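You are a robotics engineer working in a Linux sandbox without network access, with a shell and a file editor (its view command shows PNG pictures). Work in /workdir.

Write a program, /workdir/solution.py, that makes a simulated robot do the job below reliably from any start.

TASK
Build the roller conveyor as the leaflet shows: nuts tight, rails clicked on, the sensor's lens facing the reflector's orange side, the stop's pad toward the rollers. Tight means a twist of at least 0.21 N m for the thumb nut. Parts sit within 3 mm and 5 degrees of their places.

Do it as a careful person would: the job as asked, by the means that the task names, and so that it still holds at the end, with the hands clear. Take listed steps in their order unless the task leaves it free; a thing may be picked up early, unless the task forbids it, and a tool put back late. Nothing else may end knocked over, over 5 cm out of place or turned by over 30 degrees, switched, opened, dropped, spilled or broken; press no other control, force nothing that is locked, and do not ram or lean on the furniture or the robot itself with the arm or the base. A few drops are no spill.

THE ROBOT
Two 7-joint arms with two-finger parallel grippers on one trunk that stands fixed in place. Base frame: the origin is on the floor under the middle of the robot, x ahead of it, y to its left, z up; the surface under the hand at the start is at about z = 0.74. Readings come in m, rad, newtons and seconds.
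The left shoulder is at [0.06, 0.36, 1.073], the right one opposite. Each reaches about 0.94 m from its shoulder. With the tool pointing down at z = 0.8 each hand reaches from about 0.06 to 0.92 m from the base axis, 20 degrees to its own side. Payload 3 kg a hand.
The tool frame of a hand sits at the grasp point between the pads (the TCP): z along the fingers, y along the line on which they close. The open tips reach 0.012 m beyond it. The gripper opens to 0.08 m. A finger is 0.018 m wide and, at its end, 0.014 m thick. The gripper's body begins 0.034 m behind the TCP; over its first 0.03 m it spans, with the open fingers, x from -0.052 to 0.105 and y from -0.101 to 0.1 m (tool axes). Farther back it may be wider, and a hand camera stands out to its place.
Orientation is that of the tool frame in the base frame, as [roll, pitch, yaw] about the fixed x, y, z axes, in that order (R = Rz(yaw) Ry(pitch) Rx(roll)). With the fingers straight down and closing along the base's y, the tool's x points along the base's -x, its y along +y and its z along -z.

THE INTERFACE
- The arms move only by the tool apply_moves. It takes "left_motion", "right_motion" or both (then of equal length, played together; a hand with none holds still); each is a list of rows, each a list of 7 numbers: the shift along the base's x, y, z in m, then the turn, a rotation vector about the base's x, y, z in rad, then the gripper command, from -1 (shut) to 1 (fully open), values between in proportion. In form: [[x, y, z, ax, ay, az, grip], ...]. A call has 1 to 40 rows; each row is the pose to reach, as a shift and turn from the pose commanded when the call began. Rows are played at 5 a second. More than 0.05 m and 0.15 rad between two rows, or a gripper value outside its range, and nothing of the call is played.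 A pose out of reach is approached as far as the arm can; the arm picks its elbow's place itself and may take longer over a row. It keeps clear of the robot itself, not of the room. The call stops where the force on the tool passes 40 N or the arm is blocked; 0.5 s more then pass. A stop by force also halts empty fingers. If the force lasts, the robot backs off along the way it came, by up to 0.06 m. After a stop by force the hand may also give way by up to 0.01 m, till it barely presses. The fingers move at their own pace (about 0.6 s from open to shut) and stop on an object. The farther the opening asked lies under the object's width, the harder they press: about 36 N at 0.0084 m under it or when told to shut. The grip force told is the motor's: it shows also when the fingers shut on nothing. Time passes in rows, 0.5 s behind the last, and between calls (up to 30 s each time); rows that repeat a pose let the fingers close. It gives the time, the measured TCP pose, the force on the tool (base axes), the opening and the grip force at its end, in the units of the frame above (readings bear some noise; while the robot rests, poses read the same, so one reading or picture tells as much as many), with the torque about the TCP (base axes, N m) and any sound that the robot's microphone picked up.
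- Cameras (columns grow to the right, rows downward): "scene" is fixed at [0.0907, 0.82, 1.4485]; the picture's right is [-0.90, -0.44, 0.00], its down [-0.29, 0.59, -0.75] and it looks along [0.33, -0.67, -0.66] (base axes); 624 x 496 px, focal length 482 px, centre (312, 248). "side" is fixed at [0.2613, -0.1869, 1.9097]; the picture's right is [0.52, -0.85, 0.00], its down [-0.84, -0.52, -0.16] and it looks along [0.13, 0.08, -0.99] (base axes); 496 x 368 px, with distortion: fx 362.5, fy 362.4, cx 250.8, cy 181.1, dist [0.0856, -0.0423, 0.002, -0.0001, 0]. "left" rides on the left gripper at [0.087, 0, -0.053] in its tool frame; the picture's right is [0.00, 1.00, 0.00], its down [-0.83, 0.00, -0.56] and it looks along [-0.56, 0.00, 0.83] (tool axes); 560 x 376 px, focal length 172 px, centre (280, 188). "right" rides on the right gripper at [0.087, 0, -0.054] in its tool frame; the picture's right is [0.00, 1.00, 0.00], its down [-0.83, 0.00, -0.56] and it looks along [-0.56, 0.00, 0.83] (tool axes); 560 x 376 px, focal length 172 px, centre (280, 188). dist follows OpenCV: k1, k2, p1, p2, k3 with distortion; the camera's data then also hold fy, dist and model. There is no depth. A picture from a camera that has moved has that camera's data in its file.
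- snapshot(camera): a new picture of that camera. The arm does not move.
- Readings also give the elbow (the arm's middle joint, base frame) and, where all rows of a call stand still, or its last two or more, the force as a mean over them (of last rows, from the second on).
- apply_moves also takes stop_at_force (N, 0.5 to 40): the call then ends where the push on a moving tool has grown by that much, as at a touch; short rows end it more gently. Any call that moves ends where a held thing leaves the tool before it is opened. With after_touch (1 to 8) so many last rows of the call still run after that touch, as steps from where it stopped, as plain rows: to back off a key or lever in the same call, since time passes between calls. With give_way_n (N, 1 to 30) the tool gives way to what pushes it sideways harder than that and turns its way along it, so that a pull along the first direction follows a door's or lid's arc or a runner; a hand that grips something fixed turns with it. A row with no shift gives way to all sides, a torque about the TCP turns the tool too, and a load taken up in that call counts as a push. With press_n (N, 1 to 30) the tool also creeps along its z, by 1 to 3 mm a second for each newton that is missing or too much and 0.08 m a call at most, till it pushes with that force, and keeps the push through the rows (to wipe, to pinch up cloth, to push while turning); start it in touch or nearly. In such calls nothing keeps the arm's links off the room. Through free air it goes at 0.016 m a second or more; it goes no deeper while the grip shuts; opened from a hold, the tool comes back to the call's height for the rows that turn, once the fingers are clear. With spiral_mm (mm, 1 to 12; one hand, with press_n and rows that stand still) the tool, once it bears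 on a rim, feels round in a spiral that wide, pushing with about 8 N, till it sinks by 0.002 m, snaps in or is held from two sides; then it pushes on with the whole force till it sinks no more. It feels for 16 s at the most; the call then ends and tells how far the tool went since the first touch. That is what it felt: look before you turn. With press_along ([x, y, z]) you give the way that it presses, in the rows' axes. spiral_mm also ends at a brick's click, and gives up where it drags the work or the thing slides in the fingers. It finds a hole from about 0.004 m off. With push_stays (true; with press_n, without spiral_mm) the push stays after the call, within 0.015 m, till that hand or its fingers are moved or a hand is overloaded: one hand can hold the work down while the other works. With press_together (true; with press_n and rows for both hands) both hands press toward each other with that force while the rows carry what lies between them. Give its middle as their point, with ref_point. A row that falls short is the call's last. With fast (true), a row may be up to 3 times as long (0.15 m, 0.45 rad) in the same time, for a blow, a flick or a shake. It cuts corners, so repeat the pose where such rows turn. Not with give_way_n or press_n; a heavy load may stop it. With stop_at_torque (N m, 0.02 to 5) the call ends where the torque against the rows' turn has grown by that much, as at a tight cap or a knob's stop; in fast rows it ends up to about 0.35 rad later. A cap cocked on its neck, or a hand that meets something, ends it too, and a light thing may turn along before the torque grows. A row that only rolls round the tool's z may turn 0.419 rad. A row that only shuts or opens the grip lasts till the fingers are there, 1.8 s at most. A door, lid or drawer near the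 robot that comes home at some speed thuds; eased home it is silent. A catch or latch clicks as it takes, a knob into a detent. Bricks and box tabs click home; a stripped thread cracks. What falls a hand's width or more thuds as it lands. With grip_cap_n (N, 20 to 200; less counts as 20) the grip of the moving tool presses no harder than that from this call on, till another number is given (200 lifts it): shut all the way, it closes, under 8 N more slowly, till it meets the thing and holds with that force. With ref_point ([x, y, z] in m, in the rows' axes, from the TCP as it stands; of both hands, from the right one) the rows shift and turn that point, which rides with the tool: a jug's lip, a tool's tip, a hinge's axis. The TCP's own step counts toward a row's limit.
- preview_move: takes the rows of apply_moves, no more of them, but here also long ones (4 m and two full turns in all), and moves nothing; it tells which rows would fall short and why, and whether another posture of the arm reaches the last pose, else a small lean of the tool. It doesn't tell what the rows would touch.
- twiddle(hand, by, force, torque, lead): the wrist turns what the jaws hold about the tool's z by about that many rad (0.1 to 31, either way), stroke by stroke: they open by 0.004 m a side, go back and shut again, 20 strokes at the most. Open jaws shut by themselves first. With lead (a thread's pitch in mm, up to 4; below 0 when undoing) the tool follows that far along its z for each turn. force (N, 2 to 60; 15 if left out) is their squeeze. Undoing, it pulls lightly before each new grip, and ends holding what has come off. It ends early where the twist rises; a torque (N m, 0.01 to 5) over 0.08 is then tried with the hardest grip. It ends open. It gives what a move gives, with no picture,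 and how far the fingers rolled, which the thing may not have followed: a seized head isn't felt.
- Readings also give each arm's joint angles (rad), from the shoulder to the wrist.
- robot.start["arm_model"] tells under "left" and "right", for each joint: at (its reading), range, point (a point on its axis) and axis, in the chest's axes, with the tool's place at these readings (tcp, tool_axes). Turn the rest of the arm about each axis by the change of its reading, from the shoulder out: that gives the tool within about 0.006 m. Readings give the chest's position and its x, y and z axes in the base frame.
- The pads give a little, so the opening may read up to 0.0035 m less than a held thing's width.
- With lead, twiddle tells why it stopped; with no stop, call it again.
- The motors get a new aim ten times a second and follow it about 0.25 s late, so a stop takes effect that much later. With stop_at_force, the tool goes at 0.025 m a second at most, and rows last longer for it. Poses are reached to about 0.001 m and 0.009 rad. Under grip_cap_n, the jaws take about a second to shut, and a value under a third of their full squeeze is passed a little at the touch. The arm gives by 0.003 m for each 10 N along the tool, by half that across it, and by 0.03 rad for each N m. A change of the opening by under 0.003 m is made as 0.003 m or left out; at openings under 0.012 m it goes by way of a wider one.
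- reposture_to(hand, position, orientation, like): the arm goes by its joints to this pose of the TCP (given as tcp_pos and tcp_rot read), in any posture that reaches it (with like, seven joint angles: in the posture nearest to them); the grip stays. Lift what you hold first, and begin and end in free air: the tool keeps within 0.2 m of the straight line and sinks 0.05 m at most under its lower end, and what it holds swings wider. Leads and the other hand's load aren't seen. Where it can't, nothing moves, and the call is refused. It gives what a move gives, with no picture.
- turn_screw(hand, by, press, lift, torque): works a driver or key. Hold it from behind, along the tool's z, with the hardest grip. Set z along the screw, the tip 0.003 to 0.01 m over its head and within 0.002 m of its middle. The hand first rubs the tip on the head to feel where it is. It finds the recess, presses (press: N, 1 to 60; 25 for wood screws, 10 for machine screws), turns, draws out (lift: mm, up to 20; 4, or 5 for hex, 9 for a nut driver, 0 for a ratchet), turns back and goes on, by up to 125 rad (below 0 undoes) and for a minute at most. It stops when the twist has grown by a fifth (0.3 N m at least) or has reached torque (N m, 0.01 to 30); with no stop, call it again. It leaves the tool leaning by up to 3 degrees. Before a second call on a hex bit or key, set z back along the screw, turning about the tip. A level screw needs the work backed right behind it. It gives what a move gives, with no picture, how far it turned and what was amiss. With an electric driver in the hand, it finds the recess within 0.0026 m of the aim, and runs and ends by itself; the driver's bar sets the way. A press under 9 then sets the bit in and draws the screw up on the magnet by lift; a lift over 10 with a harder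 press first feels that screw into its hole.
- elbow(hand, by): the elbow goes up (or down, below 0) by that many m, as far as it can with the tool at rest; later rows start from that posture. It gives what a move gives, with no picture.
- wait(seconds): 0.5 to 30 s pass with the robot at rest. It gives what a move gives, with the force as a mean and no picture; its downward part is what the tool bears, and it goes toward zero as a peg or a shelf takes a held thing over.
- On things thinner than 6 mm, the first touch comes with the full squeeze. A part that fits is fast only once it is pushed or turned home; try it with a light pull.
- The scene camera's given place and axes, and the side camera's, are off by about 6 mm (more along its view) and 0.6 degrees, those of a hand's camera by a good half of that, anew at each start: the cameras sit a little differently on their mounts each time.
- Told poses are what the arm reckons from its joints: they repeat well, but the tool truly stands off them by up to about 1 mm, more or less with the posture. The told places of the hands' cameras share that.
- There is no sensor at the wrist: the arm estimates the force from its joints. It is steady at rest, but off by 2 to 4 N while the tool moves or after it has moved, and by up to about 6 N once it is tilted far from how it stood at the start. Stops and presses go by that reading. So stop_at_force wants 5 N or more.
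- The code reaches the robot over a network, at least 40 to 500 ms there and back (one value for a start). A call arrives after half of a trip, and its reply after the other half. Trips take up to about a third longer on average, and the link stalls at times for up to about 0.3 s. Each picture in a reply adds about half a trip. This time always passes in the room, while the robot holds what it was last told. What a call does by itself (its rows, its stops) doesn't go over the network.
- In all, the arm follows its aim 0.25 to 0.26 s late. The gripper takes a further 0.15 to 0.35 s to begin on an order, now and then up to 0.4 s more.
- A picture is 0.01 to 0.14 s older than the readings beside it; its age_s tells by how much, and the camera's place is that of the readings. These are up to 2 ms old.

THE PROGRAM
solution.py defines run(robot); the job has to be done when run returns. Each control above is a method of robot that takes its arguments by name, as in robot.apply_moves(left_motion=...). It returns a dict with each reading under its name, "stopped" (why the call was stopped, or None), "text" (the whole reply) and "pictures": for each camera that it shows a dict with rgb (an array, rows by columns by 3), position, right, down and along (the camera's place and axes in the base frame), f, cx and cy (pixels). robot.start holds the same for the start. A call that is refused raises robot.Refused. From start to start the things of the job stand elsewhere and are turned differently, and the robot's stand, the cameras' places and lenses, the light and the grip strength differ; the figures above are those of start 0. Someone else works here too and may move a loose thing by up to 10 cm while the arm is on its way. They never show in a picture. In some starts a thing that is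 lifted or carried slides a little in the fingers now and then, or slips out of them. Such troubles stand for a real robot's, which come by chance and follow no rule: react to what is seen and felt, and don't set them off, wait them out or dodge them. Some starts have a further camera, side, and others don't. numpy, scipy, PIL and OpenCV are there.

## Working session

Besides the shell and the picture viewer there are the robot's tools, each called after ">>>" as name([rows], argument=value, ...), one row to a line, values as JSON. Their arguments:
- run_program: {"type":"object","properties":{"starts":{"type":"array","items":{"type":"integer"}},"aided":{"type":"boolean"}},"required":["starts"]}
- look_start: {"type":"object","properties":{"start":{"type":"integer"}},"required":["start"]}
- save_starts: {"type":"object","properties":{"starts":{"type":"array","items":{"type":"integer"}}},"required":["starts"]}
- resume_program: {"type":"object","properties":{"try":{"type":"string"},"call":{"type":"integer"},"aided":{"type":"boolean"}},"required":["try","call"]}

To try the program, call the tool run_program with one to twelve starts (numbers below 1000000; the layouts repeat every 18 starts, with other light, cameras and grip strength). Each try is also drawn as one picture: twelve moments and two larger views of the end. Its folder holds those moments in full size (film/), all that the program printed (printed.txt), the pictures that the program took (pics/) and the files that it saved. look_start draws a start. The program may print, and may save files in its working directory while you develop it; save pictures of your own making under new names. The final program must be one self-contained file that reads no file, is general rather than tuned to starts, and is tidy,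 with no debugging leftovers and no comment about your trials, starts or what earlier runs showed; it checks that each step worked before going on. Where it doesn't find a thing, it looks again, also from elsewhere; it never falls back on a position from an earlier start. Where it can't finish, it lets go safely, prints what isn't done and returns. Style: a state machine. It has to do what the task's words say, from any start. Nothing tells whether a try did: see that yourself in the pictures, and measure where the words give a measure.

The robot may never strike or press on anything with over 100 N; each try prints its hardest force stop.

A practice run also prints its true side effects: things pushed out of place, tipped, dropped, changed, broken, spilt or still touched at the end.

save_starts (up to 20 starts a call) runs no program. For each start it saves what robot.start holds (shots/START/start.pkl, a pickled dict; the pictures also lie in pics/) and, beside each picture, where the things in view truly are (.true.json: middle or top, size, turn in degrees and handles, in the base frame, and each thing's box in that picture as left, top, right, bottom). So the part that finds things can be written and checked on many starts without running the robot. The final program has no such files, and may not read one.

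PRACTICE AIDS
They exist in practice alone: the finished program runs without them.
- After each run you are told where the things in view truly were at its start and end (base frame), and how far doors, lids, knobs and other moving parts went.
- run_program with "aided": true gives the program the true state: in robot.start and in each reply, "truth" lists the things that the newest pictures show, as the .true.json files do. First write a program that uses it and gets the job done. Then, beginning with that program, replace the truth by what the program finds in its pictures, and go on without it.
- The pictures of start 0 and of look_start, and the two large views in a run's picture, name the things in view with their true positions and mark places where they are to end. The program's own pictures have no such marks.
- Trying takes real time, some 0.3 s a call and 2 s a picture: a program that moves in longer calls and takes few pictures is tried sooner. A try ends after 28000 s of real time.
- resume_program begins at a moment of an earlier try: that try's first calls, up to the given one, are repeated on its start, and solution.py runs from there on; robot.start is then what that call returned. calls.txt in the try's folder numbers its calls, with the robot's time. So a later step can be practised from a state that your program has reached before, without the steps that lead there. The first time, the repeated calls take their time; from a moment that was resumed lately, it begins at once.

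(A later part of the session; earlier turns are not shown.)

```bash
cd /workdir && ls -la . src dev && wc -l src/*.py
```

```text
.:
total 52
drwxr-xr-x  9 agent agent 4096 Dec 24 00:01 .
drwxr-xr-x 22 root  root  4096 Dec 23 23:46 ..
drwxr-xr-x  2 agent agent 4096 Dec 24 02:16 dev
drwxr-xr-x  2 agent agent 4096 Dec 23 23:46 pics
drwxr-xr-x 29 agent agent 4096 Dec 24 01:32 runs
drwxr-xr-x 22 agent agent 4096 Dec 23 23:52 shots
-rw-r--r--  1 agent agent 6447 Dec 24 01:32 solution.py
drwxr-xr-x  2 agent agent 4096 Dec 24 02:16 src
drwxr-xr-x  3 agent agent 4096 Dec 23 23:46 start0
drwxr-xr-x  2 agent agent 4096 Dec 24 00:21 v

dev:
total 140
drwxr-xr-x 2 agent agent  4096 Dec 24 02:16 .
drwxr-xr-x 9 agent agent  4096 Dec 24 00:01 ..
-rw-r--r-- 1 agent agent   135 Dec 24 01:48 all.sh
-rw-r--r-- 1 agent agent 11941 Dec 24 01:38 cal.pkl
-rw-r--r-- 1 agent agent   437 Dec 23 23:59 cal0.pkl
-rw-r--r-- 1 agent agent  3316 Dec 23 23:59 cal0.py
-rw-r--r-- 1 agent agent  2128 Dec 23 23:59 cal1.py
-rw-r--r-- 1 agent agent   206 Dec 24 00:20 ds.py
-rw-r--r-- 1 agent agent  2312 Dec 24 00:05 ex2.py
-rw-r--r-- 1 agent agent  3511 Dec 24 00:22 ex3.py
-rw-r--r-- 1 agent agent  2136 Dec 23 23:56 exlib.py
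-rw-r--r-- 1 agent agent   927 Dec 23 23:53 geo.py
-rw-r--r-- 1 agent agent  3820 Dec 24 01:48 lib.py
-rw-r--r-- 1 agent agent  1128 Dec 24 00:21 m9.py
-rw-r--r-- 1 agent agent   716 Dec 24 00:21 m9b.py
-rw-r--r-- 1 agent agent  1482 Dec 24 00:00 meas.py
-rw-r--r-- 1 agent agent   751 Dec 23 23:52 montage.py
-rw-r--r-- 1 agent agent   600 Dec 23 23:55 mrot.py
-rw-r--r-- 1 agent agent  1299 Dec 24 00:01 pf.py
-rw-r--r-- 1 agent agent  1765 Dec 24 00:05 rough.py
-rw-r--r-- 1 agent agent  1547 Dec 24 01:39 t1.py
-rw-r--r-- 1 agent agent   575 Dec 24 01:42 t2.py
-rw-r--r-- 1 agent agent   883 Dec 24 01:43 t3.py
-rw-r--r-- 1 agent agent   680 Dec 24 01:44 t4.py
-rw-r--r-- 1 agent agent  1088 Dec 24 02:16 t5.py
-rw-r--r-- 1 agent agent   858 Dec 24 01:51 t6.py
-rw-r--r-- 1 agent agent  1125 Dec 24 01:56 t7.py
-rw-r--r-- 1 agent agent   141 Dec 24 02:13 t8.py
-rw-r--r-- 1 agent agent   641 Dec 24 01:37 t_cal.py
-rw-r--r-- 1 agent agent   499 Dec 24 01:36 t_cal2.py
-rw-r--r-- 1 agent agent  1579 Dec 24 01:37 t_col.py
-rw-r--r-- 1 agent agent   557 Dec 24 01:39 t_ortho.py
-rw-r--r-- 1 agent agent   612 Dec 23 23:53 truths.py

src:
total 104
drwxr-xr-x 2 agent agent  4096 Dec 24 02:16 .
drwxr-xr-x 9 agent agent  4096 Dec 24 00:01 ..
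-rw-r--r-- 1 agent agent  2519 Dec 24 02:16 10_base.py
-rw-r--r-- 1 agent agent  7541 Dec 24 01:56 20_shapes.py
-rw-r--r-- 1 agent agent  5212 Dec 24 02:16 30_kit.py
-rw-r--r-- 1 agent agent  5232 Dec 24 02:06 40_view.py
-rw-r--r-- 1 agent agent  6631 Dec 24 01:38 45_plate.py
-rw-r--r-- 1 agent agent 11276 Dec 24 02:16 50_fit.py
-rw-r--r-- 1 agent agent  8357 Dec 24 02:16 55_find.py
-rw-r--r-- 1 agent agent  5549 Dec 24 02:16 60_world.py
-rw-r--r-- 1 agent agent  8915 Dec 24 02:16 70_arm.py
-rw-r--r-- 1 agent agent 14329 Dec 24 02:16 80_plan.py
  103 src/10_base.py
  163 src/20_shapes.py
  112 src/30_kit.py
  108 src/40_view.py
  113 src/45_plate.py
  186 src/50_fit.py
  153 src/55_find.py
  123 src/60_world.py
  187 src/70_arm.py
  259 src/80_plan.py
 1507 total
```

```bash
cd /workdir && cat src/10_base.py src/20_shapes.py src/30_kit.py
```

```text
import collections
import functools
import itertools

import cv2
import numpy as np
from scipy import ndimage
from scipy.optimize import least_squares
from scipy.spatial import cKDTree
from scipy.spatial.transform import Rotation
from scipy.stats import theilslopes

DEG = np.pi / 180
EX, EY, EZ = np.eye(3)
HANDS = ("left", "right")


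class StepFailed(Exception):
    """A step did not work out; the state machine looks again and retries."""


# ---------------------------------------------------------------- poses (4 x 4)

def shift(x=0.0, y=0.0, z=0.0):
    pose = np.eye(4)
    pose[:3, 3] = x, y, z
    return pose


def turn(vector):
    pose = np.eye(4)
    pose[:3, :3] = cv2.Rodrigues(np.array(vector, float))[0]
    return pose


def flat(x, y, z, yaw=0.0):
    return shift(x, y, z) @ turn(yaw * EZ)


def inv(pose):
    back = np.eye(4)
    back[:3, :3] = pose[:3, :3].T
    back[:3, 3] = -pose[:3, :3].T @ pose[:3, 3]
    return back


def apply(pose, points):
    return np.asarray(points, float) @ pose[:3, :3].T + pose[:3, 3]


def place_of(pose):
    return pose[:3, 3].copy()


def turn_of(pose):
    return Rotation.from_matrix(pose[:3, :3]).as_rotvec()


def yaw_of(pose):
    """The part of a pose's turn that is about the vertical."""
    return np.arctan2(pose[1, 0] - pose[0, 1], pose[0, 0] + pose[1, 1])


def nudged(pose, step):
    """The pose shifted by step[:3] and turned by step[3:] about its own origin, in base axes."""
    out = turn(step[3:6]) @ pose
    out[:3, 3] = pose[:3, 3] + step[:3]
    return out


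def gap_between(start, goal):
    """The step that nudges start onto goal."""
    return np.r_[goal[:3, 3] - start[:3, 3], turn_of(goal @ inv(start))]


def raised(pose, by):
    return shift(z=by) @ pose


def wrap(angle, period=2 * np.pi):
    return (angle + period / 2) % period - period / 2


def norm(vectors):
    return np.linalg.norm(vectors, axis=-1)


def unit(vectors):
    return vectors / (norm(vectors)[..., None] + 1e-12)


def level_grid(low, high, z, step):
    """Points that cover a level rectangle, as rows (x) by columns (y)."""
    x, y = np.meshgrid(np.arange(low[0], high[0], step), np.arange(low[1], high[1], step), indexing="ij")
    return np.stack([x, y, np.full(x.shape, float(z))], -1)


DOWN = turn(np.pi * EY)


def tool_pose(place, yaw=0.0, pitch=0.0, roll=0.0):
    """Fingers down; at yaw 0 the camera is on the robot's side; pitch swings the fingers toward it."""
    return flat(*place, yaw) @ turn(pitch * EY) @ turn(roll * EX) @ DOWN


# ---------------------------------------------------------------- solids

class Boxes:
    """A set of oriented boxes: the form in which things hide and hinder each other."""

    def __init__(self, middles, axes, halves):
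        self.middles, self.axes, self.halves = middles, axes, halves

    @staticmethod
    def join(sets):
        sets = list(sets) + [Boxes(np.zeros((0, 3)), np.zeros((0, 3, 3)), np.zeros((0, 3)))]
        return Boxes(*(np.concatenate(column) for column in zip(*((s.middles, s.axes, s.halves) for s in sets))))

    def __getitem__(self, which):
        return Boxes(self.middles[which], self.axes[which], self.halves[which])

    def moved(self, pose):
        return Boxes(apply(pose, self.middles), pose[:3, :3] @ self.axes, self.halves)

    def grown(self, by):
        return Boxes(self.middles, self.axes, self.halves + by)

    def corners(self):
        signs = np.array(list(itertools.product((-1, 1), repeat=3)))
        return self.middles[:, None] + (signs * self.halves[:, None]) @ self.axes.transpose(0, 2, 1)

    def spans(self):
        return (np.abs(self.axes) @ self.halves[..., None])[..., 0]

    def lowest(self):
        return (self.middles - self.spans())[:, 2].min()

    def highest(self):
        return (self.middles + self.spans())[:, 2].max()

    def clearance(self, other, most=15.0):
        """The least distance to the other set (separating axes); negative where they overlap."""
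        apart = np.abs(self.middles[:, None] - other.middles) - self.spans()[:, None] - other.spans()
        mine, theirs = np.nonzero(apart.max(2) < most)
        if not len(mine):
            return most
        a, b = self[mine], other[theirs]
        rows_a, rows_b = a.axes.transpose(0, 2, 1), b.axes.transpose(0, 2, 1)
        crossed = np.cross(rows_a[:, :, None], rows_b[:, None]).reshape(-1, 9, 3)
        crossed = np.where(norm(crossed)[..., None] > 1e-3, unit(crossed), EZ)
        ways = np.concatenate([rows_a, rows_b, crossed], 1)
        gaps = np.abs(ways @ (a.middles - b.middles)[..., None])
        gaps -= np.abs(ways @ a.axes) @ a.halves[..., None] + np.abs(ways @ b.axes) @ b.halves[..., None]
        return min(most, gaps.max(1).min())

    def entries(self, eye, rays):
        """For each box and ray: after how many lengths the ray enters the box, or infinity."""
        start = (eye - self.middles)[:, None] @ self.axes
        pace = 1 / (rays @ self.axes + 1e-9)
        middle, half = -start * pace, self.halves[:, None] * np.abs(pace)
        enter, leave = (middle - half).max(2), (middle + half).min(2)
        return np.where((enter < leave) & (leave > 0), enter, np.inf)

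    def tops(self, points):
        """The height of the first box that lies straight below each point."""
        start, pace = (points - self.middles[:, None]) @ self.axes, 1 / (1e-9 - self.axes[:, 2:])
        middle, half = -start * pace, self.halves[:, None] * np.abs(pace)
        enter, leave = (middle - half).max(2), (middle + half).min(2)
        return points[:, 2] - np.where((enter < leave) & (enter > 0), enter, 999).min(0)

    def hide(self, points, eye):
        """Which of the points lie behind or inside a box, seen from the eye."""
        low, high = np.r_[points, [eye]].min(0), np.r_[points, [eye]].max(0)
        near = self[((self.middles + self.spans() > low) & (self.middles - self.spans() < high)).all(1)]
        return (near.entries(eye, points - eye) < 1).any(0)


class Block:
    """A box of one colour, given by its ranges along x, y and z (one number: that far both ways)."""

    def __init__(self, x, y, z, colour="metal"):
        ranges = np.array([(-r, r) if np.isscalar(r) else sorted(r) for r in (x, y, z)], float)
        middle, half = ranges.mean(1), np.diff(ranges)[:, 0] / 2
        self.colour, self.flank = colour, 0.0
        self.boxes = Boxes(middle[None], np.eye(3)[None], half[None])

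    def rims(self):
        middle, half, axes = self.boxes.middles[0], self.boxes.halves[0], np.eye(3)
        rows = []
        for k, s, t in itertools.product(range(3), (-1, 1), (-1, 1)):
            one, two = s * axes[k - 1], t * axes[k - 2]
            for along in spread(half[k]):
                rows.append([middle + (one + two) * half + along * axes[k], axes[k], one, two])
        return np.array(rows).reshape(-1, 4, 3)

    def edges(self, eye):
        """Points on the edges, each with its direction and the normals of the two faces that meet there."""
        return self.rims


class Sieve(Block):
    """A metal block with a grid of holes, given by their places along x and along y."""

    def __init__(self, x, y, z, holes):
        super().__init__(x, y, z)
        corners = self.boxes.corners()[0]
        self.face = level_grid(corners[0] - 6, corners[-1] + 6, corners[-1, 2], 1.0)
        self.holes = np.array([(*place, corners[-1, 2]) for place in itertools.product(*holes)])


class Drum:
    """A cylinder of one colour round the z axis of the given pose."""

    def __init__(self, radius, z, colour="metal", pose=np.eye(4)):
        self.radius, self.colour, self.flank = radius, colour, 0.2 * radius * (colour in ("metal", "gleam"))
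        low, high = (-z, z) if np.isscalar(z) else sorted(z)
        self.pose, self.half = pose @ shift(z=(low + high) / 2), (high - low) / 2
        slab = Block(radius, 0.3 * radius, self.half).boxes
        self.boxes = Boxes.join(slab.moved(self.pose @ turn(k * np.pi / 4 * EZ)) for k in range(4))
        angles = np.linspace(0, 2 * np.pi, int(4 + 2 * radius), endpoint=False)
        self.rims = np.array([[radius * out + self.half * end, np.cross(EZ, out), out, end]
                              for out in np.c_[np.cos(angles), np.sin(angles), 0 * angles] for end in (EZ, -EZ)])

    def edges(self, eye):
        toward = apply(inv(self.pose), eye) * (1, 1, 0)
        rows = [self.rims]
        if norm(toward) > self.radius:
            grazing = np.arccos(self.radius / norm(toward))
            for sign in (-1, 1):
                angles = np.arctan2(toward[1], toward[0]) + sign * grazing + np.array([0, -0.1, 0.1])
                out, one, two = np.c_[np.cos(angles), np.sin(angles), 0 * angles]
                side = np.tile([self.radius * out, EZ, one, two], (len(spread(self.half)), 1, 1))
                side[:, 0, 2] = spread(self.half)
                rows.append(side)
        rows = np.concatenate(rows) @ self.pose[:3, :3].T
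        rows[:, 0] += self.pose[:3, 3]
        return rows


def spread(half):
    """Evenly spaced places along an edge; long edges are sampled more thinly."""
    count = int(round((2 * half) ** 0.7 / 1.6))
    return ((np.arange(count) + 0.5) * 2 / max(count, 1) - 1) * half


def boxes_of(solids):
    return Boxes.join(solid.boxes for solid in solids)


# ---------------------------------------------------------------- the gripper, in its tool frame

TIP = 12.0
FULL_OPENING = 80.0
CAMERA_PLACE = np.array([87.0, 0.0, -53.5])
HAND = boxes_of([
    Block(24, 101, (-100, -34)), Block(32, 45, (-110, -42)), Block((-53, -28), 18, (-83, -42)),
    Block((72, 110), 16, (-85, -46)), Block((25, 80), 8, (-100, -66)), Block(46, 46, (-290, -105))])


@functools.lru_cache(maxsize=None)
def fingers(opening):
    half = opening / 2
    steps = ((9, 0, 15, (-1, TIP)), (9.5, 0, 18, (-7, -1)), (10.5, 5, 22, (-14, -7)), (10.5, 5, 26.5, (-34, -14)))
    return boxes_of(Block(x, (s * (half + inner), s * (half + outer)), z)
                    for s in (-1, 1) for x, inner, outer, z in steps)


# ---------------------------------------------------------------- the kit

PITCH = 12.7
PLATE_HOLES = np.array([18, 31])
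SURFACE = 740.0
TABLE = -12.7
TABLE_TOP = ((-255, -610), (430, 620))
TABLE_TO_GREY = np.exp([0, 0.22, 0.48])
WALL_X, WALL_HEIGHT, FLANGE = 45.0, 52.0, 3.2
STUD_X, STUD_HEIGHT, PIN_Y = 88.9, 15.0, 114.3
SLOTS = (np.arange(8) - 3.5) * 35.0
AXLE_HEIGHT, RAIL_HEIGHT = 35.0, 54.5
NUT_CAUGHT, NUT_TIGHT = 18.4, 12.3
SOCKET_HEIGHT = 15.0
PLATE_SOCKETS = ((-60, 172), (60, 172), (0, -172))
HOLDER_SOCKETS = ((-175, -130), (-175, -70), (-175, -10))
SHELF = TABLE + 6.0
LEAFLET_LEAN = 30 * DEG
CLUTTER_HEIGHT = 65.0
ALONG_X = turn(np.pi / 2 * EY)


def around(middle, half):
    return middle - half, middle + half


def row(count, middle=0.0):
    return middle + (np.arange(count) - (count - 1) / 2) * PITCH


def slotted_wall(x, y, levels, slots):
    """levels: the heights of the wall's foot, of its slots' bottoms and of its top."""
    teeth = np.r_[x[0], np.c_[slots - 3.5, slots + 3.5].ravel(), x[1]].reshape(-1, 2)
    return [Block(x, around(y, 2), levels[:2])] + [Block(tooth, around(y, 2), levels[1:]) for tooth in teeth]


def roller_solids(colour):
    return [Drum(10, 38, colour, ALONG_X)] + [Drum(radius, (s * 38, s * end), "metal", ALONG_X)
                                               for s in (-1, 1) for radius, end in ((5, 41.5), (3, 53))]


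SOLIDS = {
    "frame": [Sieve(146.05, (-57, -2), (0, FLANGE), (row(23), row(4, -28.85))),
              *slotted_wall((-146.05, 146.05), 0, (0, 32, WALL_HEIGHT), SLOTS)],
    "nut": [Drum(13.5, 9, "black")],
    "rubber roller": roller_solids("black"),
    "steel roller": roller_solids("gleam"),
    "rail": [Block(149.5, 6, 9.5, "blue")],
    "reflector": [Block(7, 17, (50, 84), "white"), Block(6, 6, (0, 50)), Block((7, 7.2), 15.5, (51.5, 82.5), "orange")],
    "sensor": [Block(13, 12, (50, 84), "yellow"), Block(6, 6, (0, 50)),
               Drum(9.5, (13, 17.5), "dark", shift(z=69) @ ALONG_X), Drum(7, (17.5, 18), "red", shift(z=69) @ ALONG_X)],
    "stop": [Block(8, 27, (40, 70), "red"), Block(6, 6, (0, 40)), Block((8, 14), 23, (47, 67), "dark")],
}
POSTS = ("reflector", "sensor", "stop")
ROLLERS = ("rubber roller", "steel roller")
LYING = ("rail", "nut", *ROLLERS)
ATTITUDES = {kind: [np.eye(4)] for kind in SOLIDS} | {
    kind: [np.eye(4), turn(np.pi * EX)] + [ALONG_X @ turn(k * np.pi / 2 * EZ) for k in range(4)] for kind in POSTS}
PLATE = Sieve(*PLATE_HOLES * PITCH / 2, (TABLE, 0), map(row, PLATE_HOLES))
FIXTURES = boxes_of(
    [PLATE]
    + [Drum(3.7, (0, 11), pose=shift(x, y)) for x in (-STUD_X, STUD_X) for y in (-PIN_Y, PIN_Y)]
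    + [Drum(2.5, (0, STUD_HEIGHT), pose=shift(x)) for x in (-STUD_X, STUD_X)]
    + [Block(around(x, 9.5), around(y, 9.5), (0, SOCKET_HEIGHT), "black") for x, y in PLATE_SOCKETS]
    + [Block(around(-175, 20), (-160, 20), (TABLE, SHELF))]
    + [Block(around(x, 9.5), around(y, 9.5), (SHELF, SHELF + SOCKET_HEIGHT)) for x, y in HOLDER_SOCKETS]
    + [Block((-205, 125), around(-288, 52), (TABLE, SHELF))]
    + [block for y in around(-288, 45)
       for block in slotted_wall((-190, 110), y, SHELF + np.array([0, 11, 19]), np.arange(-180, 101, 40))])
TABLE_SLAB = Block(*zip(*TABLE_TOP), (TABLE - 30, TABLE)).boxes
CONVEYOR = Block(104, 152, (0, 64)).boxes


# ---------------------------------------------------------------- the leaflet's steps

class Job:
    """One part to be fitted. It is let go `drop` above its seat; nuts and rails are then made fast."""

    def __init__(self, name, kind, seat, drop=0.0):
        self.name, self.kind, self.seat, self.drop = name, kind, seat, drop
        self.part, self.fast, self.failures = None, False, 0

    def takes(self, part):
        """Whether the part sits in this job's place."""
        if part.kind != self.kind:
            return False
        off = place_of(part.pose) - place_of(self.seat)
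        if self.kind == "nut":
            return norm(off[:2]) < 3 and off[2] < self.drop + 2.5 and part.pose[2, 2] > np.cos(8 * DEG)
        axes = np.diag(part.pose.T @ self.seat)[:3]
        return norm(off) < 3 and (abs(axes[0]) if self.kind in LYING else axes.min()) > np.cos(5 * DEG)

    @property
    def done(self):
        return self.part is not None and (self.fast or self.kind not in ("nut", "rail"))


def leaflet_jobs():
    sides = (("far", 1), ("near", -1))
    rubber_slots = (1, 3)
    jobs = [Job(f"{name} frame", "frame", flat(side * WALL_X, 0, 0, side * np.pi / 2)) for name, side in sides]
    jobs += [Job(f"{name} nut", "nut", shift(side * STUD_X, 0, NUT_TIGHT), NUT_CAUGHT - NUT_TIGHT)
             for name, side in sides]
    jobs += [Job(f"{kind} in slot {slot + 1}", kind, shift(0, SLOTS[slot], AXLE_HEIGHT), 13.0)
             for kind in ROLLERS for slot in reversed(range(len(SLOTS)))
             if (slot in rubber_slots) == (kind == "rubber roller")]
    jobs += [Job(f"{name} rail", "rail", flat(side * WALL_X, 0, RAIL_HEIGHT, np.pi / 2)) for name, side in sides]
    near, far, end = PLATE_SOCKETS
    return jobs + [Job("reflector", "reflector", flat(*far, 0, np.pi)), Job("sensor", "sensor", flat(*near, 0, 0)),
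                   Job("stop", "stop", flat(*end, 0, np.pi / 2))]
```

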